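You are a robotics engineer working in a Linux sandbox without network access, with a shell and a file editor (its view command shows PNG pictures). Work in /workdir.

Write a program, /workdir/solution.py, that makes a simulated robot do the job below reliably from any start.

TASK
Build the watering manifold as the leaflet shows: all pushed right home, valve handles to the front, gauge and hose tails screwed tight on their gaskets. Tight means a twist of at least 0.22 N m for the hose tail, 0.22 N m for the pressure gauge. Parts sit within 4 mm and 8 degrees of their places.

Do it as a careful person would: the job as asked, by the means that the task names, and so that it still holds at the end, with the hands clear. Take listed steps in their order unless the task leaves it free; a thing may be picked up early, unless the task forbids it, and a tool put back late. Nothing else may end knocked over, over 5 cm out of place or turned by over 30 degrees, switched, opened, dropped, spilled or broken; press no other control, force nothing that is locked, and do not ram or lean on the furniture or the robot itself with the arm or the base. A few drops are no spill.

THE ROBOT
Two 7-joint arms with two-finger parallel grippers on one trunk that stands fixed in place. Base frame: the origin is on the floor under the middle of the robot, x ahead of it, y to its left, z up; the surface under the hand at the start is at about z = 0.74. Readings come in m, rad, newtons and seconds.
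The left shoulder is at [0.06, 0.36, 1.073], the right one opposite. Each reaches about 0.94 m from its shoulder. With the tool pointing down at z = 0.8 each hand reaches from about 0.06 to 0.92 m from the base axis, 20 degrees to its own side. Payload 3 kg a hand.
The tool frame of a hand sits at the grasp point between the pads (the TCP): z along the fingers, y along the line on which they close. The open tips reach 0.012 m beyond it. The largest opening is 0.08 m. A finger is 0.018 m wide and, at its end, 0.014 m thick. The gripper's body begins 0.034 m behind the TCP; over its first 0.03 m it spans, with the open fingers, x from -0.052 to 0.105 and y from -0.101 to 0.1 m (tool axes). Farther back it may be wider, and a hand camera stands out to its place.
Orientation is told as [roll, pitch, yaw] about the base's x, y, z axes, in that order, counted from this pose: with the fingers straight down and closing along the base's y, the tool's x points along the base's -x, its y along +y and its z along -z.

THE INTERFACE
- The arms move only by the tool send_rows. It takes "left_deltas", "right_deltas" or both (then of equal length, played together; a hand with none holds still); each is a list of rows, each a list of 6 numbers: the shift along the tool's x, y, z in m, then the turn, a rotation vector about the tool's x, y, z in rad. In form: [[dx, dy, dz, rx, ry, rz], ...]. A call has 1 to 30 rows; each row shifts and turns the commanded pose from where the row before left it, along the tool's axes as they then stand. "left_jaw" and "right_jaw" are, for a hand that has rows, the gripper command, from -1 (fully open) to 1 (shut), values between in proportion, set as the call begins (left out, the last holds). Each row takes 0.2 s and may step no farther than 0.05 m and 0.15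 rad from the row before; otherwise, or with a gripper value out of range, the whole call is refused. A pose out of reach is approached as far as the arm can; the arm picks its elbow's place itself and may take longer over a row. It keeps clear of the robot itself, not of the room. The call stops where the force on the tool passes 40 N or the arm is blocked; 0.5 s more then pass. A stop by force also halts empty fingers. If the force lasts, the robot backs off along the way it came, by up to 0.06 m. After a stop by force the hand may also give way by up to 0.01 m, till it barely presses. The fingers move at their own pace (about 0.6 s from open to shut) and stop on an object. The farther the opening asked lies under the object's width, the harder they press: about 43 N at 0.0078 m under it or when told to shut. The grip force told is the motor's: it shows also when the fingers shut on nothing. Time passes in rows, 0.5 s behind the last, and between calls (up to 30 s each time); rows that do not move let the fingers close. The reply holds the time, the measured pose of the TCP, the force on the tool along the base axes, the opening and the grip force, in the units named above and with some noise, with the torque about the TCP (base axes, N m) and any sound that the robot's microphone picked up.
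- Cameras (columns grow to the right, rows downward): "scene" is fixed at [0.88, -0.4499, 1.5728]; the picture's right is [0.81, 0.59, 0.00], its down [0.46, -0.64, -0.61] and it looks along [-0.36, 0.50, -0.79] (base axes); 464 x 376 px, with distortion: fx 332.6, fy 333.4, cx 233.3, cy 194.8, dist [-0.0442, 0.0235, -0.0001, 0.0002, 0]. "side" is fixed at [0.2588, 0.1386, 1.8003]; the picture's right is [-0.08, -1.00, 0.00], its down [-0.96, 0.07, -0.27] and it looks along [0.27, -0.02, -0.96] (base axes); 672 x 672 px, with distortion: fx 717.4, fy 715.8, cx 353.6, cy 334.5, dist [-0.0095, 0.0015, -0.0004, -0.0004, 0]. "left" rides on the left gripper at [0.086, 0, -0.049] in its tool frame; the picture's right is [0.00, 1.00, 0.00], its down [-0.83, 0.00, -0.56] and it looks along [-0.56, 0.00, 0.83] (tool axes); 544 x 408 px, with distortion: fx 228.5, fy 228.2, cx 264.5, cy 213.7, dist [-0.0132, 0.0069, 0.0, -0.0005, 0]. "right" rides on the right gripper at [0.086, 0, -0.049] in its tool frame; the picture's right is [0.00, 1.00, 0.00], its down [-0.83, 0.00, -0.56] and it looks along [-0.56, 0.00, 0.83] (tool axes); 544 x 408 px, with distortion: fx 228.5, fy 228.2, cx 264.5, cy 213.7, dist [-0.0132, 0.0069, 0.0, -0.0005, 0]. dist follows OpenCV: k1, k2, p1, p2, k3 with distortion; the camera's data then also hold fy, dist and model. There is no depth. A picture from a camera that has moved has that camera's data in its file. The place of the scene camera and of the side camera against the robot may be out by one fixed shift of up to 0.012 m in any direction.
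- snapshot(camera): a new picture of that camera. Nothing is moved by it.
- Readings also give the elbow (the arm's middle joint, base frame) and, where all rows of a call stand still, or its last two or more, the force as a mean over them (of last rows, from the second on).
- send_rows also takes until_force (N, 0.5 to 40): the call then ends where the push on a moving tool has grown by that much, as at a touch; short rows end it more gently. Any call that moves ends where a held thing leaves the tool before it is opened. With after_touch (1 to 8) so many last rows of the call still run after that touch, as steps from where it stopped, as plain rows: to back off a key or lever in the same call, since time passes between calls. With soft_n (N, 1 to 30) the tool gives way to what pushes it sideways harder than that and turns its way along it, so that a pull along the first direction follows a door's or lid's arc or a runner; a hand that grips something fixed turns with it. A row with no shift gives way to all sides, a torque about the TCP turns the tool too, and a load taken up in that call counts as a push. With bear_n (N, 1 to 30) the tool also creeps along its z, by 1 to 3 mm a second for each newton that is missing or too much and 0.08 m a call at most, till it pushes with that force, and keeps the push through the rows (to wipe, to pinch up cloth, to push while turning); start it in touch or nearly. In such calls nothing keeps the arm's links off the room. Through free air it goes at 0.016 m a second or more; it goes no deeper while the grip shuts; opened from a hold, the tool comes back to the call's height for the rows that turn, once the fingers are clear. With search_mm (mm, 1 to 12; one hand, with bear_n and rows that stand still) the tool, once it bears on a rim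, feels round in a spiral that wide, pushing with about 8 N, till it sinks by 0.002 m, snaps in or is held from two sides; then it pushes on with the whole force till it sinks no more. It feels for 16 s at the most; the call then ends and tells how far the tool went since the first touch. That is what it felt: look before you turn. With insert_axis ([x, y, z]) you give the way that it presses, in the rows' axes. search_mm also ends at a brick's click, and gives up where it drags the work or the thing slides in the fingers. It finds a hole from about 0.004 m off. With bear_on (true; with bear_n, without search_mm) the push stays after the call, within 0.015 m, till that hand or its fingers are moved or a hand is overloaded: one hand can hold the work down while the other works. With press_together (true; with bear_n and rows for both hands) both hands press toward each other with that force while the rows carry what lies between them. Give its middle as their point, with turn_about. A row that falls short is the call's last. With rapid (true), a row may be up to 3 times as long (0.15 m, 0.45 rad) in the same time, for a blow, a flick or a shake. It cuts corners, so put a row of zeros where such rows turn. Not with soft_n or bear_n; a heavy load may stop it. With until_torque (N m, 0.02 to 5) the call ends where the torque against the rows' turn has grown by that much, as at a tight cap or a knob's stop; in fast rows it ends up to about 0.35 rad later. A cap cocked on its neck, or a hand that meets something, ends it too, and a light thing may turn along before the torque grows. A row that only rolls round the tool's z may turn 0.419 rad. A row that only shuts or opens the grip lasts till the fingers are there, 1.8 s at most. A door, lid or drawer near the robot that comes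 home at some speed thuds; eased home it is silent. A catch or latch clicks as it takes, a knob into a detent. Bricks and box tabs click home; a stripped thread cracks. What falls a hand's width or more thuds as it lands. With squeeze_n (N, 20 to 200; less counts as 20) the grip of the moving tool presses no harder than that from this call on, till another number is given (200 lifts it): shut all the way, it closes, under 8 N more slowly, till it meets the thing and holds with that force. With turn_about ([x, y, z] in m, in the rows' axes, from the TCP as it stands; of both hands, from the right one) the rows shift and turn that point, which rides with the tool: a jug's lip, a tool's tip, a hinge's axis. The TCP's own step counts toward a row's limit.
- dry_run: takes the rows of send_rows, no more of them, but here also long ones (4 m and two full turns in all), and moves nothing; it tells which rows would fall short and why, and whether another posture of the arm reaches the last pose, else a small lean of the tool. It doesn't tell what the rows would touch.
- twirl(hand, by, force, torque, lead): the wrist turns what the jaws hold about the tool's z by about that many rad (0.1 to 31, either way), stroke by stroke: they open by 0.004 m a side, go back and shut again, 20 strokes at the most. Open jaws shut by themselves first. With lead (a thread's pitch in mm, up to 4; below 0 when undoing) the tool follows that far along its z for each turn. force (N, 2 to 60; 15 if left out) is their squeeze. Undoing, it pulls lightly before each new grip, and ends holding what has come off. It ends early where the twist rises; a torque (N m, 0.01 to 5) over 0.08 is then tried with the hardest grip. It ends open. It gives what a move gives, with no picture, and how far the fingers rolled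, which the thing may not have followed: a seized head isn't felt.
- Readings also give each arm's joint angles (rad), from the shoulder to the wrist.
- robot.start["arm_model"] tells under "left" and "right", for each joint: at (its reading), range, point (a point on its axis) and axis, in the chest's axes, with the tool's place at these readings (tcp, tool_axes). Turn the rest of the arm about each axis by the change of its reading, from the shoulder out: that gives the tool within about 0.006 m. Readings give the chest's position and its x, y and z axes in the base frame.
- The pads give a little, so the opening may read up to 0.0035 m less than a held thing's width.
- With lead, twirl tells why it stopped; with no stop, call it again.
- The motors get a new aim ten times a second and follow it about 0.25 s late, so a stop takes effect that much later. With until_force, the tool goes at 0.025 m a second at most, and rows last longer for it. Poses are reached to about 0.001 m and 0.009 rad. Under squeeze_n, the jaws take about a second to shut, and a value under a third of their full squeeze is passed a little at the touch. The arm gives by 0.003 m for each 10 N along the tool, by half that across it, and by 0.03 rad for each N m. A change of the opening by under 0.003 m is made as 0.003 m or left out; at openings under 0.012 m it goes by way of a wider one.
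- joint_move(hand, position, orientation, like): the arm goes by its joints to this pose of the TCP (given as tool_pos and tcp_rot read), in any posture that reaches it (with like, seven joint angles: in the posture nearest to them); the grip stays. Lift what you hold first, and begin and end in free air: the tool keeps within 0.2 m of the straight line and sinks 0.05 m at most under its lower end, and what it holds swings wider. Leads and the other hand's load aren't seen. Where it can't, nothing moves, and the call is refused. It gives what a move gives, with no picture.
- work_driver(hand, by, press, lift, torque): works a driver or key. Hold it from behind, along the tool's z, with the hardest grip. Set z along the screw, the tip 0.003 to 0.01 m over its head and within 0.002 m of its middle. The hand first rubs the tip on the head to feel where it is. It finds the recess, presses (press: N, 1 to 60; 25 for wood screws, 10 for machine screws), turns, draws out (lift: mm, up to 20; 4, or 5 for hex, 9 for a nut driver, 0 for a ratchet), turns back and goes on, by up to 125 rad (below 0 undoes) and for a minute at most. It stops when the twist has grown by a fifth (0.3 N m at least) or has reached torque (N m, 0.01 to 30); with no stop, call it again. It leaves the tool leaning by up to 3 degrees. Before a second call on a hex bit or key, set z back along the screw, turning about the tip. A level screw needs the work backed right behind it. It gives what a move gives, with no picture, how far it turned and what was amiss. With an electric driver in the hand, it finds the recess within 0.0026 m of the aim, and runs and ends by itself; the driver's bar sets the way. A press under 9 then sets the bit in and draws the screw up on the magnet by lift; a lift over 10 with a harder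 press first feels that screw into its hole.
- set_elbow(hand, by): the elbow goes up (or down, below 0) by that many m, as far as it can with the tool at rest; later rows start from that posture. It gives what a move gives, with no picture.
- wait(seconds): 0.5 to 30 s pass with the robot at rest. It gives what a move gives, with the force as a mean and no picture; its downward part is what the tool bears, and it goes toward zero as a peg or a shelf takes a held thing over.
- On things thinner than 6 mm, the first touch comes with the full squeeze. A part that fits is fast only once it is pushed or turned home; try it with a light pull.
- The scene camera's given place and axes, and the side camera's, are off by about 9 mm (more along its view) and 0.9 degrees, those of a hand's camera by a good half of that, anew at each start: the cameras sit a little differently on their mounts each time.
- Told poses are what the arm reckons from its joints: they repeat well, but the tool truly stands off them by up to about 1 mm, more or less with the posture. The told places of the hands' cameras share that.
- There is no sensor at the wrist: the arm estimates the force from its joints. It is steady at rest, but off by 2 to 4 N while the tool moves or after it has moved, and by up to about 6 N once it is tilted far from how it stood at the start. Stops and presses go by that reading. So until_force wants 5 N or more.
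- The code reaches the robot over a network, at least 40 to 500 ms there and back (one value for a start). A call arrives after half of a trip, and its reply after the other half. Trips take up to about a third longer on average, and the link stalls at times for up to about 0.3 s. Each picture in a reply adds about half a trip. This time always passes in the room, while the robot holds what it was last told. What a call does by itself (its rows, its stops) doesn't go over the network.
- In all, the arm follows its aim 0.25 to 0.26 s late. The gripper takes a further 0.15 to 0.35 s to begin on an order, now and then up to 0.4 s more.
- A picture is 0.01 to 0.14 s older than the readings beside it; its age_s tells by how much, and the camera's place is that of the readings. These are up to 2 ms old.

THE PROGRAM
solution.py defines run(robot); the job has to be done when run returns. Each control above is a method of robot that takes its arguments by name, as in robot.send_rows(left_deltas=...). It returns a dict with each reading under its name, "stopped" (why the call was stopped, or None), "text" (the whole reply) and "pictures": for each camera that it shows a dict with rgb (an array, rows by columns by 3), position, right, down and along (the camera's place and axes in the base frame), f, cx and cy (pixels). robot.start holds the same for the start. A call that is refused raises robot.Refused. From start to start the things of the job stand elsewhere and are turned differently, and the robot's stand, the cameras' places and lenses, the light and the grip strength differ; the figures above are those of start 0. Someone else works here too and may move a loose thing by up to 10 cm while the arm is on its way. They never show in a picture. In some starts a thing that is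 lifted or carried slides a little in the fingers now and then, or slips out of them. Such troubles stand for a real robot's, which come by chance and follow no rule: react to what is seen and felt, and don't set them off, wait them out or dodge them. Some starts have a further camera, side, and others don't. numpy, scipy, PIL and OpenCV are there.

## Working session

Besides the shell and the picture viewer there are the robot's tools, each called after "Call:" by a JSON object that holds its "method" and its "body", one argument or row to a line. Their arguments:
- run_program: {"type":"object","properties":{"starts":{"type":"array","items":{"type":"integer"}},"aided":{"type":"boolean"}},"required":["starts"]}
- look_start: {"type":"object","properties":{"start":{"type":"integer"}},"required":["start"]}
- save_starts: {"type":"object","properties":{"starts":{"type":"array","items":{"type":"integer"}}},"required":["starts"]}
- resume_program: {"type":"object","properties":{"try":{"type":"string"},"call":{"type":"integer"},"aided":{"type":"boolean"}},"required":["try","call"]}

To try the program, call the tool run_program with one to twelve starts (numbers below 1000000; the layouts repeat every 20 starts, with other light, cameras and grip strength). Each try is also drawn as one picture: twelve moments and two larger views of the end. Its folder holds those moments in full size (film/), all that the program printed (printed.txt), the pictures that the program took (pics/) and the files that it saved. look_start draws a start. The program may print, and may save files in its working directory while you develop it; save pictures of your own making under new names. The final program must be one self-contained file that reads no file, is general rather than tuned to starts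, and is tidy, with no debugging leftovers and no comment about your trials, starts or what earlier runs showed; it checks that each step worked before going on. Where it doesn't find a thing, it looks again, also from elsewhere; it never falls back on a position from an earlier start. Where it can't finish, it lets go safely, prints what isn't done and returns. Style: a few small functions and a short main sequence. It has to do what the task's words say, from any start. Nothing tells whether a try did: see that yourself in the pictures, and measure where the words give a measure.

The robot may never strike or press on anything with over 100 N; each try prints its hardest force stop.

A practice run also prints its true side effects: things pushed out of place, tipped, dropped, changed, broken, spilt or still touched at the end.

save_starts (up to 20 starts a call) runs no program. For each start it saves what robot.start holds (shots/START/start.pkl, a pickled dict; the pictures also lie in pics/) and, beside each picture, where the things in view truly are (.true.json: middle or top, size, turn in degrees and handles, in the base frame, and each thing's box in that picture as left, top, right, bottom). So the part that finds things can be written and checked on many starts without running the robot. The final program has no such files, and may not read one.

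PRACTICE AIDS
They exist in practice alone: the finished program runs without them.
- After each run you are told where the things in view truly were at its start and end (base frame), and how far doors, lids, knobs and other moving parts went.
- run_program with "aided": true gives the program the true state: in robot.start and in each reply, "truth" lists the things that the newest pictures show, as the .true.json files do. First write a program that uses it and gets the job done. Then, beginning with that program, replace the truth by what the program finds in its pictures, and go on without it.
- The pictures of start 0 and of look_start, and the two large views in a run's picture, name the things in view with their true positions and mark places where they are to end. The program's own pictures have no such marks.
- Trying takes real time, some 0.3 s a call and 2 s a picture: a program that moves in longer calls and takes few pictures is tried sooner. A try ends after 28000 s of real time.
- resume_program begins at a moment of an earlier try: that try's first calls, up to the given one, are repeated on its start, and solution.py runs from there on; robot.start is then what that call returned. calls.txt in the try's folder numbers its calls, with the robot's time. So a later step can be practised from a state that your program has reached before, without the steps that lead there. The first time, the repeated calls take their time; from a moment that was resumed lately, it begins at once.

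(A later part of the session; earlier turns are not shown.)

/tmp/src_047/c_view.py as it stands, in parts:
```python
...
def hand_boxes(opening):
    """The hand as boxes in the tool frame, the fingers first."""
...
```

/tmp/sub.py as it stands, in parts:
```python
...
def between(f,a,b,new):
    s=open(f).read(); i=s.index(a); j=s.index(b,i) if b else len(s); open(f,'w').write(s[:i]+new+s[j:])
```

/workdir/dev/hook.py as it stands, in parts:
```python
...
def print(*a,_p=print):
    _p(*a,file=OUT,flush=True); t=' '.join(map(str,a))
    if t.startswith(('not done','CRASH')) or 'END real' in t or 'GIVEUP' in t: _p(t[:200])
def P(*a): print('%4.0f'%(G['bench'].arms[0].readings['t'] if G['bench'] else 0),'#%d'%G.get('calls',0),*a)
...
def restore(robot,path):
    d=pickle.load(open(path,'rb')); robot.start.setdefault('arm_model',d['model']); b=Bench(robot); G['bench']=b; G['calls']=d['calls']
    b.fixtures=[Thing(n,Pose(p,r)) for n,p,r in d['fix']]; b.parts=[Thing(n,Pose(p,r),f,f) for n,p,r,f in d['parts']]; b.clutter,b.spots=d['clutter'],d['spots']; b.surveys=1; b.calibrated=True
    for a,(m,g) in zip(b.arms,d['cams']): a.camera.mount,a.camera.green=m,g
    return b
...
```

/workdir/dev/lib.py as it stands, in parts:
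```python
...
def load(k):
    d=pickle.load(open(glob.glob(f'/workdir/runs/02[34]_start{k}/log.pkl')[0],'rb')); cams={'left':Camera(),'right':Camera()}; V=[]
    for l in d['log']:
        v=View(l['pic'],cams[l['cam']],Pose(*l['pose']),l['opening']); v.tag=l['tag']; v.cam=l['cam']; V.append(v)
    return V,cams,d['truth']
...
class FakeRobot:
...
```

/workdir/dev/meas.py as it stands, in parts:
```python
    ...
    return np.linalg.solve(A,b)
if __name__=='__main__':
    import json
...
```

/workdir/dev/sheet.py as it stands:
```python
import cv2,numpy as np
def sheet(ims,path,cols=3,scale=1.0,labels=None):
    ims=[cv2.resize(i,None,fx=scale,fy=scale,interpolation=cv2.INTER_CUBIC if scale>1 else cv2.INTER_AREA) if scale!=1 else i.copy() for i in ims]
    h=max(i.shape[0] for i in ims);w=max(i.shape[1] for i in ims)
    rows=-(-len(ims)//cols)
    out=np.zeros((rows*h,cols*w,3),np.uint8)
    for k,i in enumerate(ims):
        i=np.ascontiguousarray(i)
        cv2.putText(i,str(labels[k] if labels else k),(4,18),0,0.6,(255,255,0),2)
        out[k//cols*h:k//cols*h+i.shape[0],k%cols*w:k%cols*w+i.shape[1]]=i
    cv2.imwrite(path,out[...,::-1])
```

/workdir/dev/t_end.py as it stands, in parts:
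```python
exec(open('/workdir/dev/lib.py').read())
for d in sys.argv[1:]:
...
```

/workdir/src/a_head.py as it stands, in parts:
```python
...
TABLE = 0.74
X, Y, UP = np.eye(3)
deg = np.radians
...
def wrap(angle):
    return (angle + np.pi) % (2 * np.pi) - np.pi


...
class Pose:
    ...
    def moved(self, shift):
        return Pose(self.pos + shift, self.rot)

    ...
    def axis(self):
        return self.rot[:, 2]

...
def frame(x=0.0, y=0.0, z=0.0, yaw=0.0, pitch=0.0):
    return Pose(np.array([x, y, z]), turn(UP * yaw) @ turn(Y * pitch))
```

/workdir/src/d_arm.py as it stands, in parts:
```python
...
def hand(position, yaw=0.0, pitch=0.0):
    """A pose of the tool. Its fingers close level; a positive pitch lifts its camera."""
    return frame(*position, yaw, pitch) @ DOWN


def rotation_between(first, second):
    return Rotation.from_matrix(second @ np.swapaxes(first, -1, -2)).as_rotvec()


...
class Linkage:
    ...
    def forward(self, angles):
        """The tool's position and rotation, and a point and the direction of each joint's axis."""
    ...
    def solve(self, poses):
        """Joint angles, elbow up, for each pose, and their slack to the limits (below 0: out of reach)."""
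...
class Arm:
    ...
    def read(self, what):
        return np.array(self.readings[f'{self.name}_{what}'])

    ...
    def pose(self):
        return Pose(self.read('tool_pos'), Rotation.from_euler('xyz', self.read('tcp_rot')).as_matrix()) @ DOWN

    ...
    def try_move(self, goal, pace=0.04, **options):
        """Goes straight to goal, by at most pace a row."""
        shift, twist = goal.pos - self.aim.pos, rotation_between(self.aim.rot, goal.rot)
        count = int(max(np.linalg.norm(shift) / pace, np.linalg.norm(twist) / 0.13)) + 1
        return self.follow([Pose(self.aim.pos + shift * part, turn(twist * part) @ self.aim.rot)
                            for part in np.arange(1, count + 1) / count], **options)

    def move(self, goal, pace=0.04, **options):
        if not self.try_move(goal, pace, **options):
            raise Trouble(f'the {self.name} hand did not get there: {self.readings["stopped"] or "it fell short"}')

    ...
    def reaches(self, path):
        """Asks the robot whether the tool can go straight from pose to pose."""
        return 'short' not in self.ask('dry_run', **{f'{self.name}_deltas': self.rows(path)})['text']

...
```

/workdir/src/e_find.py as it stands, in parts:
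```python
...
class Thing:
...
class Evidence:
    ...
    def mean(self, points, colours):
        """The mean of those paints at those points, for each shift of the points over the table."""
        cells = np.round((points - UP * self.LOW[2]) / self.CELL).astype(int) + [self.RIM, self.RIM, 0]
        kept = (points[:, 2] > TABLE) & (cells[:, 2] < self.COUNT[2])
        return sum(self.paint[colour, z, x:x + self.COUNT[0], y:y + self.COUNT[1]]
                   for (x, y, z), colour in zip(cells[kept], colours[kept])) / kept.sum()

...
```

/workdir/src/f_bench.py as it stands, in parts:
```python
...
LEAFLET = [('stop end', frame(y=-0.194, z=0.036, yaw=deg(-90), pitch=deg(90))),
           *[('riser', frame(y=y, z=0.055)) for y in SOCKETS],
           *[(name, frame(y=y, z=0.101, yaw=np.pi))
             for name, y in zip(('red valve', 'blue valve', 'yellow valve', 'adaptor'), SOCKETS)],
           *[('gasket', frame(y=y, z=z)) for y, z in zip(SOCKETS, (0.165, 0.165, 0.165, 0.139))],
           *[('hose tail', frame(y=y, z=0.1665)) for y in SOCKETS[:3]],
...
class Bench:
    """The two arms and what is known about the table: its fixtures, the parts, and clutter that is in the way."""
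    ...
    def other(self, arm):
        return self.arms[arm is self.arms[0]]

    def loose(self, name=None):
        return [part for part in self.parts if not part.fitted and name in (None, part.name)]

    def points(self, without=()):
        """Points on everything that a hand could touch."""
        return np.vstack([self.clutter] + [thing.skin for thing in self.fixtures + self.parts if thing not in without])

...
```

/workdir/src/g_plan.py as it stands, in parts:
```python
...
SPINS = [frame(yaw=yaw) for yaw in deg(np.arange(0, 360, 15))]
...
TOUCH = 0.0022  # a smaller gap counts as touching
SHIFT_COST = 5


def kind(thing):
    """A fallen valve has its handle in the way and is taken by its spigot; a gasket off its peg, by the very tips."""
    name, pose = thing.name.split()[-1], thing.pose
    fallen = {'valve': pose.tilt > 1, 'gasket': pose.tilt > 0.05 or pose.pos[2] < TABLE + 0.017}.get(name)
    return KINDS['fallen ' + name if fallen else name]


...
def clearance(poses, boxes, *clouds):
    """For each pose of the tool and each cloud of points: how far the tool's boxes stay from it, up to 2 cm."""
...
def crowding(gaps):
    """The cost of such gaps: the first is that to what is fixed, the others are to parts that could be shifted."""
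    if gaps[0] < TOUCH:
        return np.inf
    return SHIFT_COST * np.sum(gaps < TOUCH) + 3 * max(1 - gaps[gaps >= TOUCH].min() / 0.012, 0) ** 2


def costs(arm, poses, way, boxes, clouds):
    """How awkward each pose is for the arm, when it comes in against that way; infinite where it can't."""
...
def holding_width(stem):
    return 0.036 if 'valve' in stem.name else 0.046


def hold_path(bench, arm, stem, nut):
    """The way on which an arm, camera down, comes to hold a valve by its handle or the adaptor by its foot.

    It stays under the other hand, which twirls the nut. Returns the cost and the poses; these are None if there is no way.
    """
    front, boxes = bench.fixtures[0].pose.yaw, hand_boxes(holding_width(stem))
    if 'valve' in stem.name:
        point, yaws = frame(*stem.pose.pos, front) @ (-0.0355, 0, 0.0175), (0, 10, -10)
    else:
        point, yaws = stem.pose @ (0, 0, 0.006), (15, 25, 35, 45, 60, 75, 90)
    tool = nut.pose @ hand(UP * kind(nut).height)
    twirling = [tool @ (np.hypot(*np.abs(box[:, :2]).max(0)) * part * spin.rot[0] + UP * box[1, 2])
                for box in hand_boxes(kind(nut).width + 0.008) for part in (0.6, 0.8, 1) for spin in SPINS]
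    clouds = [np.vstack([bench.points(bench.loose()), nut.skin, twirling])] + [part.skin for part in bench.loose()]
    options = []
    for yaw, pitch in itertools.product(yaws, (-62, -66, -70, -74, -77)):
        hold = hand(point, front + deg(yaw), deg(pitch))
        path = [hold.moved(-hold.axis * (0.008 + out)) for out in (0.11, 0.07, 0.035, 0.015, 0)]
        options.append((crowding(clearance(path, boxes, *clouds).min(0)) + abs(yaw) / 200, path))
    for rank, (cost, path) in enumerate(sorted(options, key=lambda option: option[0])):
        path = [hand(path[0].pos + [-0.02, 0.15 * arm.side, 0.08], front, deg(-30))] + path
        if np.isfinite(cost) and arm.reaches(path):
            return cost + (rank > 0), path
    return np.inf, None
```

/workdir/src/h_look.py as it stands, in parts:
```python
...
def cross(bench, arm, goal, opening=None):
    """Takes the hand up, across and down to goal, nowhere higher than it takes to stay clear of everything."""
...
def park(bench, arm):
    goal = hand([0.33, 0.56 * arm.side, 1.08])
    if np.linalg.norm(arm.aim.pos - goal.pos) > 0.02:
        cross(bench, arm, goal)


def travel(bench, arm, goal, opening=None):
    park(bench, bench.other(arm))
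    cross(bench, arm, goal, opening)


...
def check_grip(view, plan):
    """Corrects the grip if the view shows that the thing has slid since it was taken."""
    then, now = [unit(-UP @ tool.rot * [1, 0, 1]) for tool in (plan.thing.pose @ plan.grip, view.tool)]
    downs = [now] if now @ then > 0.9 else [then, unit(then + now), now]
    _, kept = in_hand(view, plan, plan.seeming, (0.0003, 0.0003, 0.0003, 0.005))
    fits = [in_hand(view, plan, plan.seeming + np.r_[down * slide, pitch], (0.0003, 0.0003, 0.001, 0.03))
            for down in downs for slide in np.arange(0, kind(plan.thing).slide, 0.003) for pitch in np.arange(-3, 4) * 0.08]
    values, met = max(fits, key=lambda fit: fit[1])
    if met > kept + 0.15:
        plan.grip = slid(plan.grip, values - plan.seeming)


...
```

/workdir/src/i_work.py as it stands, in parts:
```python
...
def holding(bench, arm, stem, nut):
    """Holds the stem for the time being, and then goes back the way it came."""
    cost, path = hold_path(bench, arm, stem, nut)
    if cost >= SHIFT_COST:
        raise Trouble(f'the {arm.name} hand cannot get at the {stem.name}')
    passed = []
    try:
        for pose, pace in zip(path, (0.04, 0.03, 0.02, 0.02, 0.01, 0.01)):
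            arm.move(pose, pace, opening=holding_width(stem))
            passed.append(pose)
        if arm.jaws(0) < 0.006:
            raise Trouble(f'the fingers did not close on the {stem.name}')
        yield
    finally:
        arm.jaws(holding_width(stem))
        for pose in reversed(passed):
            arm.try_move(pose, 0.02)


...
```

```bash
cd /workdir; python - <<'P'
import sys; sys.path.insert(0,'/tmp'); from sub import *
f='/workdir/src/h_look.py'
sub(f,"""    if met > kept + 0.15:
""","""    if met > kept + 0.15 and (kept < 0.2 or plan.thing.name != 'stop end'):  # the cap shows little more than a circle
""")
P
cat > dev/t_ik.py <<'P'
exec(open('/workdir/dev/lib.py').read())
np.set_printoptions(precision=2)
b=Bench(FakeRobot(5))
def allik(L,pose,n=400,seed=0):
    rng=np.random.default_rng(seed); q=rng.uniform(L.range[0],L.range[1],(n,7)); mid=L.range.mean(0)
    for _ in range(60):
        p,r,pts,ax=L.forward(q); e=np.c_[pose.pos-p,0.3*rotation_between(r,np.tile(pose.rot,(n,1,1)))]
        J=np.concatenate([np.cross(ax,p[:,None]-pts),0.3*ax],-1); st=(J@np.linalg.solve(np.swapaxes(J,1,2)@J+1e-4*np.eye(6),e[...,None]))[...,0]
        q=wrap(q+st/np.maximum(abs(st).max(1,keepdims=True)/0.3,1)-mid)+mid
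    sl=np.minimum(q-L.range[0],L.range[1]-q).min(1); ok=(np.linalg.norm(e,axis=1)<0.001)&(sl>0)
    return q[ok],sl[ok],L.forward(q[ok])[2] if ok.any() else None
if __name__=='__main__':
  arm=b.arms[1]
  for y in (-0.047,0.047,0.142):
    for out in (0,0.11):
        h=hand([0.518-0.0355,y,0.8585],0,deg(-66)); h=h.moved(-h.axis*(0.008+out)); q,sl,pts=allik(arm.linkage,h)
        print('y',y,'out',out,len(q),'mine',*arm.linkage.solve([h]))
        seen=[]
        for k in np.argsort(-sl):
            if all(abs(q[k]-s).max()>1.2 for s in seen) and len(seen)<6 and pts[k,3,2]>0.9: seen.append(q[k]); print('    ',q[k],'slack %.2f'%sl[k],'elbow',pts[k,3],'wrist',pts[k,5])
P
python dev/t_ik.py
```

```text
y -0.047 out 0 124 mine [[ 0.83  0.3   0.    2.48 -2.14  0.93 -3.48]] [0.17]
     [ 2.09  0.99 -1.25  2.34 -2.15  0.2  -2.86] slack 0.70 elbow [-0.01 -0.08  1.23] wrist [ 0.32 -0.02  1.02]
     [-1.06 -0.96  1.9   2.35 -2.13  0.22 -2.89] slack 0.69 elbow [-0.01 -0.08  1.23] wrist [ 0.32 -0.03  1.02]
     [ 2.25  1.48 -1.11  2.22  2.59 -0.01 -0.8 ] slack 0.24 elbow [-0.08 -0.07  1.06] wrist [0.26 0.02 0.89]
     [-0.87 -1.52  2.05  2.24  2.47  0.02 -0.63] slack 0.21 elbow [-0.09 -0.07  1.05] wrist [0.26 0.   0.88]
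     [ 2.21  1.38 -1.19  2.63 -0.01 -0.4   1.66] slack 0.17 elbow [-0.07 -0.06  1.1 ] wrist [ 0.29 -0.13  0.95]
     [-0.94 -1.37  1.96  2.63  0.03 -0.4   1.62] slack 0.17 elbow [-0.06 -0.06  1.11] wrist [ 0.29 -0.13  0.95]
y -0.047 out 0.11 134 mine [[ 1.05  0.04  0.    2.71 -1.89  0.99 -3.56]] [0.09]
     [-0.58 -1.23  2.12  2.59  1.74 -0.15  0.11] slack 0.43 elbow [-0.16 -0.13  1.14] wrist [ 0.15 -0.06  0.91]
     [-0.58 -1.3   1.62  2.53 -1.95 -0.17 -2.86] slack 0.40 elbow [-0.15 -0.12  1.15] wrist [ 0.22 -0.02  1.07]
     [ 2.51  1.24 -1.11  2.41  2.5  -0.19 -0.74] slack 0.35 elbow [-0.15 -0.12  1.14] wrist [0.16 0.01 0.93]
     [ 2.53  1.3  -1.45  2.42 -2.4  -0.19 -2.36] slack 0.33 elbow [-0.15 -0.12  1.15] wrist [0.21 0.02 1.05]
     [ 2.6   1.19 -1.12  2.8   0.76 -0.19  1.03] slack 0.23 elbow [-0.16 -0.14  1.16] wrist [ 0.17 -0.12  0.95]
     [-0.52 -1.2   1.97  2.83  0.51 -0.19  1.23] slack 0.20 elbow [-0.17 -0.14  1.16] wrist [ 0.17 -0.13  0.96]
y 0.047 out 0 124 mine [[ 0.96  0.43  0.    2.26 -1.94  0.93 -3.61]] [0.04]
     [-0.92 -1.36  1.98  2.4   0.23 -0.16  1.43] slack 0.37 elbow [-0.07 -0.06  1.11] wrist [ 0.28 -0.04  0.93]
     [ 2.22  1.36 -1.17  2.4   0.16 -0.16  1.49] slack 0.37 elbow [-0.07 -0.06  1.11] wrist [ 0.28 -0.04  0.94]
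     [-1.08 -1.35  2.11  1.89  2.54 -0.28 -0.9 ] slack 0.30 elbow [-0.03 -0.05  1.1 ] wrist [0.26 0.12 0.9 ]
     [ 2.11  1.47 -1.33  1.89 -2.54 -0.28 -2.12] slack 0.26 elbow [-0.04 -0.05  1.09] wrist [0.3  0.12 0.99]
     [-1.03 -1.47  1.81  1.89 -2.51 -0.28 -2.14] slack 0.26 elbow [-0.04 -0.05  1.09] wrist [0.31 0.12 0.99]
     [ 2.03  0.94 -1.16  2.21 -1.62  0.25 -3.42] slack 0.23 elbow [ 0.01 -0.08  1.23] wrist [0.32 0.02 1.02]
y 0.047 out 0.11 86 mine [[ 1.16  0.21  0.    2.46 -1.73  1.02 -3.66]] [-0.01]
     [-0.54 -1.28  1.89  2.59  0.33  0.03  1.38] slack 0.45 elbow [-0.17 -0.13  1.14] wrist [ 0.18 -0.04  0.98]
     [ 2.59  1.24 -1.3   2.6   0.    0.02  1.63] slack 0.27 elbow [-0.16 -0.13  1.16] wrist [ 0.19 -0.04  1.  ]
     [ 2.4   1.41 -1.38  2.04 -2.69 -0.4  -1.96] slack 0.17 elbow [-0.12 -0.09  1.11] wrist [0.2  0.13 1.02]
     [-0.73 -1.44  1.73  2.05 -2.59 -0.41 -2.06] slack 0.16 elbow [-0.12 -0.09  1.1 ] wrist [0.2  0.12 1.03]
     [ 2.31  1.16 -1.04  2.06  2.54 -0.42 -0.93] slack 0.16 elbow [-0.09 -0.08  1.16] wrist [0.16 0.12 0.94]
     [-0.85 -1.13  2.14  2.07  2.44 -0.43 -0.82] slack 0.14 elbow [-0.09 -0.08  1.17] wrist [0.16 0.11 0.94]
y 0.142 out 0 43 mine [[ 1.06  0.58  0.    1.99 -1.77  0.95 -3.75]] [-0.11]
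     [ 2.16  1.35 -1.2   2.12 -0.09  0.07  1.69] slack 0.38 elbow [-0.05 -0.06  1.11] wrist [0.29 0.05 0.96]
     [-0.98 -1.34  1.94  2.12 -0.12  0.07  1.71] slack 0.37 elbow [-0.05 -0.06  1.12] wrist [0.29 0.05 0.96]
     [-0.11  1.56  1.35  2.11 -2.73  1.88  1.94] slack 0.13 elbow [ 0.38 -0.31  1.06] wrist [0.3  0.06 0.97]
     [ 1.86  1.38 -0.99  1.41  2.76 -0.55 -1.24] slack 0.03 elbow [ 0.03 -0.03  1.09] wrist [0.27 0.23 0.92]
     [ 1.95  1.59 -1.36  1.41 -2.7  -0.55 -1.85] slack 0.03 elbow [ 0.02 -0.04  1.05] wrist [0.3  0.23 0.97]
     [-1.27 -1.4   2.12  1.4   2.85 -0.54 -1.3 ] slack 0.02 elbow [ 0.03 -0.03  1.09] wrist [0.28 0.23 0.92]
y 0.142 out 0.11 34 mine [[ 1.24  0.39  0.    2.17 -1.6   1.04 -3.78]] [-0.13]
     [-0.65 -1.28  1.86  2.3   0.08  0.22  1.56] slack 0.44 elbow [-0.14 -0.11  1.14] wrist [0.19 0.05 0.99]
     [ 2.48  1.26 -1.28  2.3   0.    0.22  1.62] slack 0.38 elbow [-0.14 -0.11  1.15] wrist [0.19 0.05 0.99]
     [-0.04  1.66  1.47  2.29 -2.74  2.18  1.92] slack 0.07 elbow [ 0.38 -0.29  1.04] wrist [0.2  0.06 1.02]
```

```bash
cd /workdir; cat > dev/t_ik2.py <<'P'
exec(open('/workdir/dev/lib.py').read())
b=Bench(FakeRobot(5))
print('holder slack at out=0/0.05/0.11 (pitch -66), twirler best slack; right arm')
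for x in (0.518,0.568,0.618,0.668):
    for y in (-0.2,-0.1,-0.05,0,0.05,0.1,0.15,0.2,0.25,0.29):
        arm=b.arms[1]; row=[]
        for pitch in (-55,-62,-70,-77):
            h=hand([x-0.0355,y,0.8585],0,deg(pitch)); q,s=arm.linkage.solve([h.moved(-h.axis*(0.008+o)) for o in (0,0.05,0.11)]); row.append(' '.join('%5.2f'%v for v in s))
        q,s=arm.linkage.solve([hand([x,y,z],deg(yaw)) for z in (0.925,0.99) for yaw in range(-180,180,15)])
        print(x,'%5.2f'%y,' | '.join(row),'  twirl %.2f'%s.reshape(2,-1).min(0).max())
P
python dev/t_ik2.py; for d in 047_start21 047_start22 047_start24 058_start26 058_start27 043_start1; do echo $d $(grep -E "screw_on (hose|gauge)" runs/$d/full.txt | sed -E 's/.*screw_on (hose tail|gauge) (left|right).*-> (\[.*\])/\2\3/'); done
```

```text
holder slack at out=0/0.05/0.11 (pitch -66), twirler best slack; right arm
0.518 -0.20  0.25  0.17 -0.00 |  0.30  0.17  0.01 |  0.26  0.13 -0.02 |  0.24  0.11 -0.02   twirl 0.60
0.518 -0.10  0.10  0.03 -0.09 |  0.19  0.15  0.06 |  0.28  0.26  0.20 |  0.34  0.32  0.21   twirl 0.74
0.518 -0.05  0.03 -0.03 -0.13 |  0.13  0.09  0.02 |  0.22  0.20  0.16 |  0.28  0.28  0.27   twirl 0.84
0.518  0.00 -0.04 -0.09 -0.17 |  0.06  0.03 -0.03 |  0.15  0.14  0.11 |  0.22  0.22  0.21   twirl 0.95
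0.518  0.05 -0.12 -0.16 -0.22 | -0.01 -0.04 -0.08 |  0.08  0.07  0.05 |  0.15  0.15  0.14   twirl 1.08
0.518  0.10 -0.20 -0.23 -0.28 | -0.09 -0.11 -0.14 |  0.01  0.00 -0.01 |  0.07  0.08  0.08   twirl 1.22
0.518  0.15 -0.27 -0.26 -0.22 | -0.17 -0.18 -0.20 | -0.07 -0.07 -0.08 | -0.01  0.00  0.00   twirl 1.09
0.518  0.20 -0.18 -0.18 -0.16 | -0.26 -0.26 -0.28 | -0.16 -0.16 -0.16 | -0.09 -0.08 -0.08   twirl 0.87
0.518  0.25 -0.09 -0.09 -0.08 | -0.20 -0.21 -0.20 | -0.26 -0.25 -0.24 | -0.19 -0.17 -0.16   twirl 0.58
0.518  0.29 -0.00 -0.01 -0.01 | -0.11 -0.13 -0.13 | -0.21 -0.23 -0.24 | -0.28 -0.25 -0.24   twirl 0.10
0.568 -0.20  0.23  0.17  0.05 |  0.26  0.27  0.15 |  0.24  0.26  0.10 |  0.24  0.23  0.08   twirl 0.76
0.568 -0.10  0.07  0.02 -0.09 |  0.17  0.14  0.07 |  0.25  0.24  0.21 |  0.31  0.32  0.29   twirl 0.90
0.568 -0.05 -0.01 -0.05 -0.14 |  0.10  0.07  0.01 |  0.19  0.18  0.15 |  0.25  0.26  0.25   twirl 1.00
0.568  0.00 -0.09 -0.12 -0.19 |  0.03  0.00 -0.04 |  0.12  0.12  0.09 |  0.19  0.20  0.19   twirl 1.11
0.568  0.05 -0.17 -0.20 -0.25 | -0.05 -0.07 -0.10 |  0.05  0.05  0.03 |  0.12  0.13  0.13   twirl 1.24
0.568  0.10 -0.25 -0.27 -0.25 | -0.13 -0.14 -0.17 | -0.03 -0.02 -0.03 |  0.05  0.06  0.06   twirl 1.09
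0.568  0.15 -0.22 -0.21 -0.18 | -0.22 -0.22 -0.23 | -0.11 -0.10 -0.10 | -0.04 -0.02 -0.01   twirl 0.90
0.568  0.20 -0.12 -0.12 -0.11 | -0.24 -0.25 -0.25 | -0.20 -0.19 -0.18 | -0.13 -0.11 -0.09   twirl 0.64
0.568  0.25 -0.02 -0.03 -0.03 | -0.14 -0.16 -0.17 | -0.25 -0.28 -0.27 | -0.23 -0.20 -0.18   twirl 0.14
0.568  0.29  0.08  0.05  0.04 | -0.04 -0.07 -0.09 | -0.16 -0.19 -0.21 | -0.24 -0.27 -0.26   twirl -1.00
0.618 -0.20  0.21  0.16  0.07 |  0.22  0.26  0.20 |  0.19  0.25  0.23 |  0.18  0.24  0.20   twirl 0.94
0.618 -0.10  0.03 -0.01 -0.09 |  0.14  0.12  0.06 |  0.23  0.22  0.20 |  0.29  0.29  0.29   twirl 1.08
0.618 -0.05 -0.05 -0.09 -0.16 |  0.06  0.05  0.00 |  0.16  0.16  0.14 |  0.23  0.24  0.24   twirl 1.18
0.618  0.00 -0.14 -0.17 -0.22 | -0.01 -0.03 -0.06 |  0.09  0.09  0.08 |  0.16  0.17  0.18   twirl 1.20
0.618  0.05 -0.23 -0.24 -0.27 | -0.10 -0.10 -0.13 |  0.02  0.02  0.01 |  0.09  0.10  0.11   twirl 1.05
0.618  0.10 -0.24 -0.23 -0.21 | -0.18 -0.18 -0.20 | -0.07 -0.06 -0.06 |  0.01  0.03  0.04   twirl 0.88
0.618  0.15 -0.14 -0.15 -0.14 | -0.28 -0.27 -0.27 | -0.15 -0.14 -0.13 | -0.07 -0.05 -0.04   twirl 0.64
0.618  0.20 -0.04 -0.06 -0.06 | -0.18 -0.20 -0.21 | -0.25 -0.23 -0.21 | -0.17 -0.14 -0.12   twirl 0.23
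0.618  0.25  0.07  0.04  0.03 | -0.06 -0.10 -0.12 | -0.19 -0.23 -0.25 | -0.28 -0.24 -0.21   twirl -1.00
0.618  0.29  0.18  0.13  0.10 |  0.04 -0.01 -0.04 | -0.08 -0.14 -0.17 | -0.17 -0.23 -0.26   twirl -1.00
0.668 -0.20  0.17  0.14  0.07 |  0.20  0.24  0.20 |  0.16  0.20  0.27 |  0.14  0.19  0.26   twirl 1.14
0.668 -0.10 -0.02 -0.05 -0.11 |  0.10  0.09  0.05 |  0.20  0.20  0.18 |  0.26  0.27  0.28   twirl 1.21
0.668 -0.05 -0.12 -0.14 -0.19 |  0.02  0.01 -0.02 |  0.13  0.13  0.12 |  0.20  0.21  0.22   twirl 1.10
0.668  0.00 -0.21 -0.22 -0.26 | -0.07 -0.07 -0.09 |  0.05  0.06  0.06 |  0.13  0.14  0.15   twirl 0.97
0.668  0.05 -0.25 -0.25 -0.23 | -0.15 -0.15 -0.16 | -0.03 -0.01 -0.01 |  0.05  0.07  0.09   twirl 0.81
0.668  0.10 -0.16 -0.17 -0.15 | -0.25 -0.23 -0.23 | -0.12 -0.09 -0.09 | -0.03 -0.00  0.01   twirl 0.58
0.668  0.15 -0.05 -0.08 -0.08 | -0.21 -0.24 -0.24 | -0.21 -0.18 -0.16 | -0.12 -0.09 -0.06   twirl 0.15
0.668  0.20  0.06  0.02  0.00 | -0.10 -0.14 -0.16 | -0.24 -0.28 -0.25 | -0.22 -0.18 -0.15   twirl -1.00
0.668  0.25  0.19  0.13  0.10 |  0.03 -0.02 -0.06 | -0.11 -0.17 -0.21 | -0.21 -0.27 -0.25   twirl -1.00
0.668  0.29  0.32  0.23  0.18 |  0.17  0.08  0.03 |  0.02 -0.06 -0.12 | -0.08 -0.16 -0.22   twirl -1.00
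047_start21 left[667.5 292.3 906.5] left[667.7 197.3 906.5] right[667.8 102.3 906.5] right[667.9 7.3 880.5]
047_start22 left[568. 92.7 906.5] left[568.4 -2.3 906.5] right[568.8 -97.3 906.5] right[568.8 -97.3 906.5] right[568.8 -97.3 906.5] right[ 569.2 -192.3 880.5]
047_start24 left[617.6 243. 906.5] left[618.1 148. 906.5] right[618.5 53. 906.5] right[618.9 -42. 880.5]
058_start26 right[618.1 142.6 906.5] left[618.4 47.6 906.5] left[618.6 -47.4 906.5] left[ 618.9 -142.4 880.5]
058_start27 left[568.6 141.3 906.5] left[568. 46.3 906.5] right[567.5 -48.7 906.5] right[ 566.9 -143.7 880.5] right[ 566.9 -143.7 880.5]
043_start1 left[667.9 292.7 906.5] left[667.9 197.7 906.5] left[667.9 197.7 906.5] right[667.9 102.7 906.5] right[667.9 102.7 906.5]
```

```bash
cd /workdir; cat > dev/t_ik2.py <<'P'
exec(open('/workdir/dev/lib.py').read())
b=Bench(FakeRobot(5))
for x in (0.518,0.568):
    for y in (-0.29,-0.24,-0.2,-0.14,-0.1):
        arm=b.arms[1]; row=[]
        for pitch in (-62,-70,-77):
            h=hand([x-0.0355,y,0.8585],0,deg(pitch)); q,s=arm.linkage.solve([h.moved(-h.axis*(0.008+o)) for o in (0,0.035,0.07,0.11)]); row.append(' '.join('%5.2f'%v for v in s))
        print(x,'%5.2f'%y,' | '.join(row),np.round(q[1],2))
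P
python dev/t_ik2.py; sed -n '/STEP 13/,$p' runs/043_start8/full.txt | grep -E "screw_on|fitting|GIVEUP|confirm|twirl.*rose|SHORT" | cut -c1-200 | head -30;  python - <<'P'
exec(open('/workdir/dev/lib.py').read())
import pickle
L=pickle.load(open('/workdir/runs/043_start8/log.pkl','rb'))
for l in L[::-1]:
    T=[(t['name'][:4],t['yaw']) for t in l['truth'] or [] if 'valve' in t['name']]
    if len(T)==3: print(T); break
P
```

```text
0.518 -0.29 -0.01  0.03  0.02 -0.09 | -0.00  0.03 -0.04 -0.16 |  0.01  0.03 -0.07 -0.18 [ 0.33  0.09  0.    3.01 -2.81  1.3  -3.16]
0.518 -0.24  0.18  0.16  0.07 -0.04 |  0.18  0.11  0.01 -0.10 |  0.18  0.09 -0.00 -0.10 [ 0.53  0.12  0.    2.95 -2.6   1.28 -3.18]
0.518 -0.20  0.30  0.21  0.12  0.01 |  0.26  0.17  0.08 -0.02 |  0.24  0.15  0.07 -0.02 [ 0.66  0.15  0.    2.89 -2.46  1.26 -3.21]
0.518 -0.14  0.25  0.21  0.17  0.09 |  0.32  0.27  0.19  0.10 |  0.34  0.26  0.19  0.11 [ 0.81  0.21  0.    2.77 -2.3   1.23 -3.27]
0.518 -0.10  0.19  0.17  0.12  0.06 |  0.28  0.26  0.24  0.20 |  0.34  0.34  0.28  0.21 [ 0.89  0.25  0.    2.69 -2.2   1.22 -3.31]
0.568 -0.29 -0.04 -0.01  0.02  0.06 | -0.04 -0.02  0.02 -0.02 | -0.04 -0.01  0.03 -0.05 [ 0.26  0.16  0.    2.87 -2.87  1.23 -3.17]
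0.568 -0.24  0.13  0.17  0.21  0.10 |  0.12  0.16  0.15  0.04 |  0.12  0.17  0.12  0.01 [ 0.43  0.18  0.    2.82 -2.69  1.22 -3.2 ]
0.568 -0.20  0.26  0.28  0.24  0.15 |  0.24  0.29  0.20  0.10 |  0.24  0.27  0.18  0.08 [ 0.55  0.21  0.    2.77 -2.57  1.2  -3.23]
0.568 -0.14  0.22  0.20  0.17  0.11 |  0.30  0.29  0.28  0.21 |  0.35  0.36  0.29  0.20 [ 0.69  0.26  0.    2.67 -2.4   1.18 -3.29]
0.568 -0.10  0.17  0.15  0.12  0.07 |  0.25  0.25  0.23  0.21 |  0.31  0.32  0.32  0.29 [ 0.78  0.3   0.    2.59 -2.31  1.17 -3.33]
2639 #1511 screw_on hose tail left grasp  tilt 0>0 cost 0.6 tilts 0 0 yaws -70 -44 [ 398.4 -114.5  740. ] -> [517.2 293.4 906.5]
2760 #1537     twirl left [516.5 292.8 924.4] F [1.8, -1.6, 0.6] w 0.0536 the twist at the wrist rose to the torque asked for {'fingers rolled': 6.091, 'strokes': 5}
2811 #1547   v226 confirm hose tail SEEN met 0.73 like 0.93 d [ 0.7 -1.  -0.7] [ 0.3  1.  -0. ] true [0.518, 0.292, 0.928] y-57 t0
2849 #1578 screw_on hose tail left grasp  tilt 0>0 cost 0.5 tilts 0 0 yaws -45 -44 [ 395.3 -110.   741. ] -> [517.5 198.4 906.5]
fitting the hose tail: the left hand was stopped on its way: TEST DROP
2974 #1657 screw_on hose tail left grasp  tilt 0>0 cost 0.5 tilts 0 0 yaws -58 -44 [ 396.3 -106.2  740. ] -> [517.5 198.4 906.5]
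3097 #1688     twirl left [518.1 199.5 925.7] F [1.9, -1.1, 0.4] w 0.0541 the twist at the wrist rose to the torque asked for {'fingers rolled': 6.248, 'strokes': 5}
3149 #1698   v248 confirm hose tail SEEN met 0.74 like 0.96 d [0.2 1.1 0.1] [-0.3  0.3  0. ] true [0.518, 0.198, 0.928] y120 t0
fitting the hose tail: no hand can hold the yellow valve
fitting the hose tail: no hand can hold the yellow valve
fitting the hose tail: no hand can hold the yellow valve
fitting the hose tail: no hand can hold the yellow valve
fitting the hose tail: no hand can hold the yellow valve
fitting the hose tail: no hand can hold the yellow valve
3785 #2647 screw_on hose tail left grasp  tilt 0>0 cost 0.5 tilts 0 0 yaws -37 -44 [289.9 -38.3 740. ] -> [517.9 103.4 906.5]
fitting the hose tail: the hose tail is not where it was
3855 #2711 screw_on hose tail left grasp  tilt 0>0 cost 0.5 tilts 0 0 yaws -45 -44 [286.2 -25.5 740. ] -> [517.9 103.4 906.5]
3984 #2746     twirl left [518.4 103.  924.1] F [2.6, 0.1, 0.2] w 0.0546 the twist at the wrist rose to the torque asked for {'fingers rolled': 6.301, 'strokes': 5}
4034 #2756   v351 confirm hose tail SEEN met 0.72 like 0.93 d [-0.9 -0.3 -0.1] [0.1 0.5 0. ] true [0.518, 0.103, 0.928] y155 t0
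4044 #2768 screw_on gauge left grasp  tilt 0>0 cost 0.3 tilts 0 0 yaws -45 -44 [ 371.4 -316.5  740. ] -> [518.2   8.4 880.5]
fitting the gauge: the left hand was stopped on its way: TEST DROP
4259 #2867 screw_on gauge left grasp  tilt 0>0 cost 0.3 tilts 0 0 yaws -61 -44 [ 376.  -120.1  741. ] -> [518.2   8.4 880.5]
fitting the gauge: the gauge is not seen where it should be
4330 #2909 screw_on gauge left grasp  tilt 0>0 cost 0.3 tilts 0 0 yaws -45 -44 [360.2 -97.8 740. ] -> [518.2   8.4 880.5]
4451 #2943     twirl left [517.6   7.9 929.7] F [1.0, -0.2, -0.1] w 0.075 the twist at the wrist rose to the torque asked for {'fingers rolled': 6.074, 'strokes': 4}
4501 #2953   v388 confirm gauge SEEN met 0.86 like 0.38 d [ 0.5 -0.3  0.3] [-0.  0. -0.] 
[('red ', -91.0), ('blue', -91.0), ('yell', -90.0)]
```

```bash
cd /workdir; python - <<'P'
import sys; sys.path.insert(0,'/tmp'); from sub import *
f='/workdir/src/g_plan.py'
between(f,"def hold_path(",None,'''def swept(nut):
    """Points on the space through which a hand passes while it twirls the nut."""
    tool = nut.pose @ hand(UP * kind(nut).height)
    return np.array([tool @ (np.hypot(*np.abs(box[:, :2]).max(0)) * part * spin.rot[0] + UP * box[1, 2])
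                     for box in hand_boxes(kind(nut).width + 0.008) for part in (0.6, 0.8, 1) for spin in SPINS])


def hold_path(bench, arm, stem, nut):
    """The way on which an arm, camera down, comes to hold a valve by its handle or the adaptor by its foot.

    It stays under the other hand, which twirls the nut. Returns the cost and the poses; these are None if there is no way.
    """
    front, boxes = bench.fixtures[0].pose.yaw, hand_boxes(holding_width(stem))
    if 'valve' in stem.name:
        point, yaws = frame(*stem.pose.pos, front) @ (-0.0355, 0, 0.0175), (0, 3, -3)
    else:
        point, yaws = stem.pose @ (0, 0, 0.006), (15, 25, 35, 45, 60, 75, 90)
    clouds = [np.vstack([bench.points(bench.loose()), nut.skin, swept(nut)])] + [part.skin for part in bench.loose()]
    options = []
    for yaw, pitch in itertools.product(yaws, (-62, -66, -70, -74, -77)):
        hold = hand(point, front + deg(yaw), deg(pitch))
        path = [hold @ frame(z=-0.008 - out) for out in (0.11, 0.07, 0.035, 0.015, 0)]
        cost = crowding(clearance(path, boxes, *clouds).min(0)) + abs(yaw) / 200
        upright = [path[1].moved(UP * 0.04)] + path[1:]
        slack = arm.linkage.solve(upright)[1].min()
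        if slack > 0.04:
            options.append((cost + max(1 - slack / 0.2, 0), upright, True))
        twisted = [hand(path[0].pos + [-0.02, 0.15 * arm.side, 0.08], front, deg(-30))] + path
        options.append((cost + TWIST_COST + abs(yaw) / 200, twisted, False))
    for cost, path, sure in sorted(options, key=lambda option: option[0]):
        if np.isfinite(cost) and (sure or arm.reaches(path)):
            return cost, path
    return np.inf, None
''')
sub(f,"SHIFT_COST = 5\n","SHIFT_COST, TWIST_COST = 5, 2\n")
f='/workdir/src/i_work.py'
sub(f,"""        for pose, pace in zip(path, (0.04, 0.03, 0.02, 0.02, 0.01, 0.01)):
            arm.move(pose, pace, opening=holding_width(stem))
            passed.append(pose)
""","""        cross(bench, arm, path[0], holding_width(stem))
        for pose, pace in zip(path[1:], (0.03, 0.02, 0.02, 0.01, 0.01)[1 - len(path):]):
            passed.append(arm.aim)
            arm.move(pose, pace)
""")
P
cat > /tmp/exp.py <<'P'
np.set_printoptions(precision=2)
def main(robot):
    bench=restore(robot,'/workdir/runs/047_start21/state16.pkl'); real=bench.parts
    real=[p for p in real if p.fitted]
    for x,Y0,k in CASES:
        M=frame(x,Y0,TABLE); bench.fixtures[0].pose=M
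        bench.parts=[Thing(n,M@p,True,True) for n,p in LEAFLET[:13+k]]
        stem=bench.parts[5+k]; nut=Thing(LEAFLET[13+k][0],M@LEAFLET[13+k][1])
        for arm in bench.arms: park(bench,arm)
        ways=[]
        for arm in bench.arms:
            tw=bench.other(arm); seats=[nut.pose@s@hand(UP*kind(nut).height) for s in SPINS]; c=costs(tw,seats,UP,hand_boxes(0.05),[bench.points([stem])])
            ways.append((hold_path(bench,arm,stem,nut)[0]+(0 if np.isfinite(c.min()) else np.inf),c.min(),seats[c.argmin()]))
        j=int(ways[1][0]<ways[0][0]); arm=bench.arms[j]; tw=bench.other(arm)
        P('CASE',x,'%.2f'%stem.pose.pos[1],stem.name,'costs',[('%.1f/%.1f'%w[:2]) for w in ways],'holder',arm.name)
        if not np.isfinite(ways[j][0]): continue
        try:
            travel(bench,tw,ways[j][2].moved(UP*0.04),0.035); cost,path=hold_path(bench,arm,stem,nut); t0=arm.readings['t']
            if path is None: P('   NOPATH'); continue
            cross(bench,arm,path[0],0.036); q0=arm.read('joint angles'); passed=[]
            try:
                for pose,pace in zip(path[1:],(0.03,0.02,0.02,0.01,0.01)[1-len(path):]): passed.append(arm.aim); arm.move(pose,pace)
                P('   OK',len(path),'yaw %d tilt %d'%(np.degrees(np.arctan2(path[-1].axis[1],path[-1].axis[0])),180-np.degrees(path[-1].tilt)),'%.0fs'%(arm.readings['t']-t0),'q',q0,arm.read('joint angles'),'err',(arm.pose.pos-path[-1].pos)*1000)
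            finally:
                for pose in reversed(passed): arm.try_move(pose,0.02)
            park(bench,arm)
        except Trouble as t: P('   TROUBLE',t)
CASES=[(0.518,0.15,k) for k in range(4)]+[(0.518,0,k) for k in range(4)]+[(0.518,0.05,3),(0.518,0.1,0)]+[(0.568,-0.05,k) for k in range(4)]+[(0.568,0.05,k) for k in range(4)]+[(0.618,0.15,k) for k in range(4)]+[(0.618,0.1,0),(0.618,0,2),(0.618,0,3)]
P
python -c "
import pickle; s=pickle.load(open('runs/047_start21/state16.pkl','rb')); print(s['calls'], s['fix'], [p[:2] for p in s['parts'] if not p[3]])"; tail -3 runs/047_start21/full.txt; dev/build.sh dev/hook.py /tmp/exp.py
```

```text
573 [('manifold', array([0.66772457, 0.1498207 , 0.74      ]), array([[ 0.99999924, -0.0012305 ,  0.        ],
       [ 0.0012305 ,  0.99999924,  0.        ],
       [ 0.        ,  0.        ,  1.        ]])), ('peg strip', array([0.5536526 , 0.17837099, 0.74      ]), array([[ 0.99998161, -0.00606476,  0.        ],
       [ 0.00606476,  0.99998161,  0.        ],
       [ 0.        ,  0.        ,  1.        ]]))] [('gauge', array([0.45594013, 0.20403551, 0.741     ]))]
1544 #613     twirl right [665.9   7.7 927.7] F [-1.5, -1.0, -2.9] w 0.0732 the twist at the wrist rose to the torque asked for {'fingers rolled': 5.847, 'strokes': 5}
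1599 #623   v90 confirm gauge SEEN met 0.75 like 0.35 d [-0.5  0.3  0.7] [ 0.1 -0.1  0. ] 
1609 #625 END real 2024
```

Call:
{"method": "resume_program", "body": {
  "try": "047_start21",
  "call": 624,
  "aided": true
}}

```text
start 21: the program ran to its end; ended at 1649 s after 40 calls; force stops 1, the hardest at 54 N; side effects: none; picture: runs/059_start21/film.png
truly, at the start (base frame, m): white riser middle [0.579, 0.435, 0.775], turned 105.0 degrees; red outlet valve middle [0.803, 0.438, 0.778], turned -119.0 degrees; black gasket middle [0.554, 0.276, 0.761], turned -90.0 degrees; white riser middle [0.756, 0.289, 0.775], turned -179.0 degrees; blue outlet valve middle [0.592, 0.489, 0.778], turned 92.0 degrees; black gasket middle [0.554, 0.211, 0.761], turned -90.0 degrees; white riser middle [0.412, 0.27, 0.775], turned -59.0 degrees; yellow outlet valve middle [0.458, 0.36, 0.778], turned 144.0 degrees; black gasket middle [0.554, 0.146, 0.761], turned -90.0 degrees; white riser middle [0.539, 0.358, 0.775], turned -54.0 degrees; threaded adaptor middle [0.569, -0.051, 0.765], turned -144.0 degrees; black gasket middle [0.555, 0.081, 0.761], turned -90.0 degrees; grey stop end middle [0.458, -0.097, 0.754], turned 175.0 degrees; hose tail middle [0.464, 0.116, 0.761], turned -121.0 degrees; hose tail middle [0.467, 0.042, 0.754], turned -85.0 degrees; hose tail middle [0.563, -0.121, 0.754], turned 31.0 degrees
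truly, at the end (base frame, m): white riser middle [0.668, 0.007, 0.83], turned 29.0 degrees; red outlet valve middle [0.658, 0.292, 0.879], turned -91.0 degrees; black gasket middle [0.669, 0.292, 0.905], turned -77.0 degrees; white riser middle [0.668, 0.197, 0.83], turned -165.0 degrees; blue outlet valve middle [0.657, 0.198, 0.879], turned -90.0 degrees; black gasket middle [0.668, 0.007, 0.879], turned -98.0 degrees; white riser middle [0.668, 0.102, 0.83], turned -90.0 degrees; yellow outlet valve middle [0.658, 0.102, 0.879], turned -90.0 degrees; black gasket middle [0.668, 0.102, 0.905], turned -110.0 degrees; white riser middle [0.668, 0.292, 0.83], turned -76.0 degrees; threaded adaptor middle [0.668, 0.007, 0.866], turned -135.0 degrees; black gasket middle [0.668, 0.197, 0.905], turned -69.0 degrees; grey stop end middle [0.668, -0.059, 0.776], turned 0.0 degrees; hose tail middle [0.668, 0.292, 0.928], turned -34.0 degrees; hose tail middle [0.668, 0.198, 0.928], turned 127.0 degrees; hose tail middle [0.668, 0.102, 0.928], turned -87.0 degrees
CRASH Trouble('the right hand did not get there: it fell short') move:494 < cross:1022 < park:1031 < main:1632 < run:1619
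1649 #613 END real 29
```

```bash
cd /workdir; cut -c1-330 runs/059_start21/full.txt
```

```text
1609 #604 CASE 0.518 0.29 red valve costs ['inf/inf', 'inf/0.3'] holder left
1609 #605 CASE 0.518 0.20 blue valve costs ['0.9/0.2', '2.3/0.2'] holder left
1634 #608     send_rows left [457.1 333.6 961.4] F [-1.9, 0.4, -0.9] w 0.0362 stopped in row 14 (right hand): the force on the tool passed its limit at 54 N (the readings are from after the stop) (hand on the other arm) 
1637 #608    TROUBLE the left hand was stopped on its way: stopped in row 14 (right hand): the force on the tool passed its limit at 54 N (the readings are from after the stop) (hand on the other arm); the commanded pose is now the measured one
1644 #609     SHORT swing cross park 42 from [457.1 333.6 961.4] to [ 330.  560. 1080.] err [ 34.1  -2.8 -24.8] [ 23.51  23.65 -64.13] F [ 0.1  1.7 -2.4] w 0.0362 q [-0.49 -0.61  0.13  2.76 -0.58  0.98 -1.21]
1645 #611     joint_move left [ 330.2  560.4 1080.2] F [1.4, 1.8, -0.7] w 0.0362  
1649 #613     SHORT try_move move cross 1 from [518.  197.7 964.8] to [518.  197.7 980. ] err [  3.6 -14.8  -9.6] [ 3.52 -1.93  4.66] F [-0.1 -0.3 -2.8] w 0.0348 q [ 0.49  0.61  0.46  1.54 -0.29  0.99  0.16]
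CRASH Trouble('the right hand did not get there: it fell short') move:494 < cross:1022 < park:1031 < main:1632 < run:1619
1649 #613 END real 29
```

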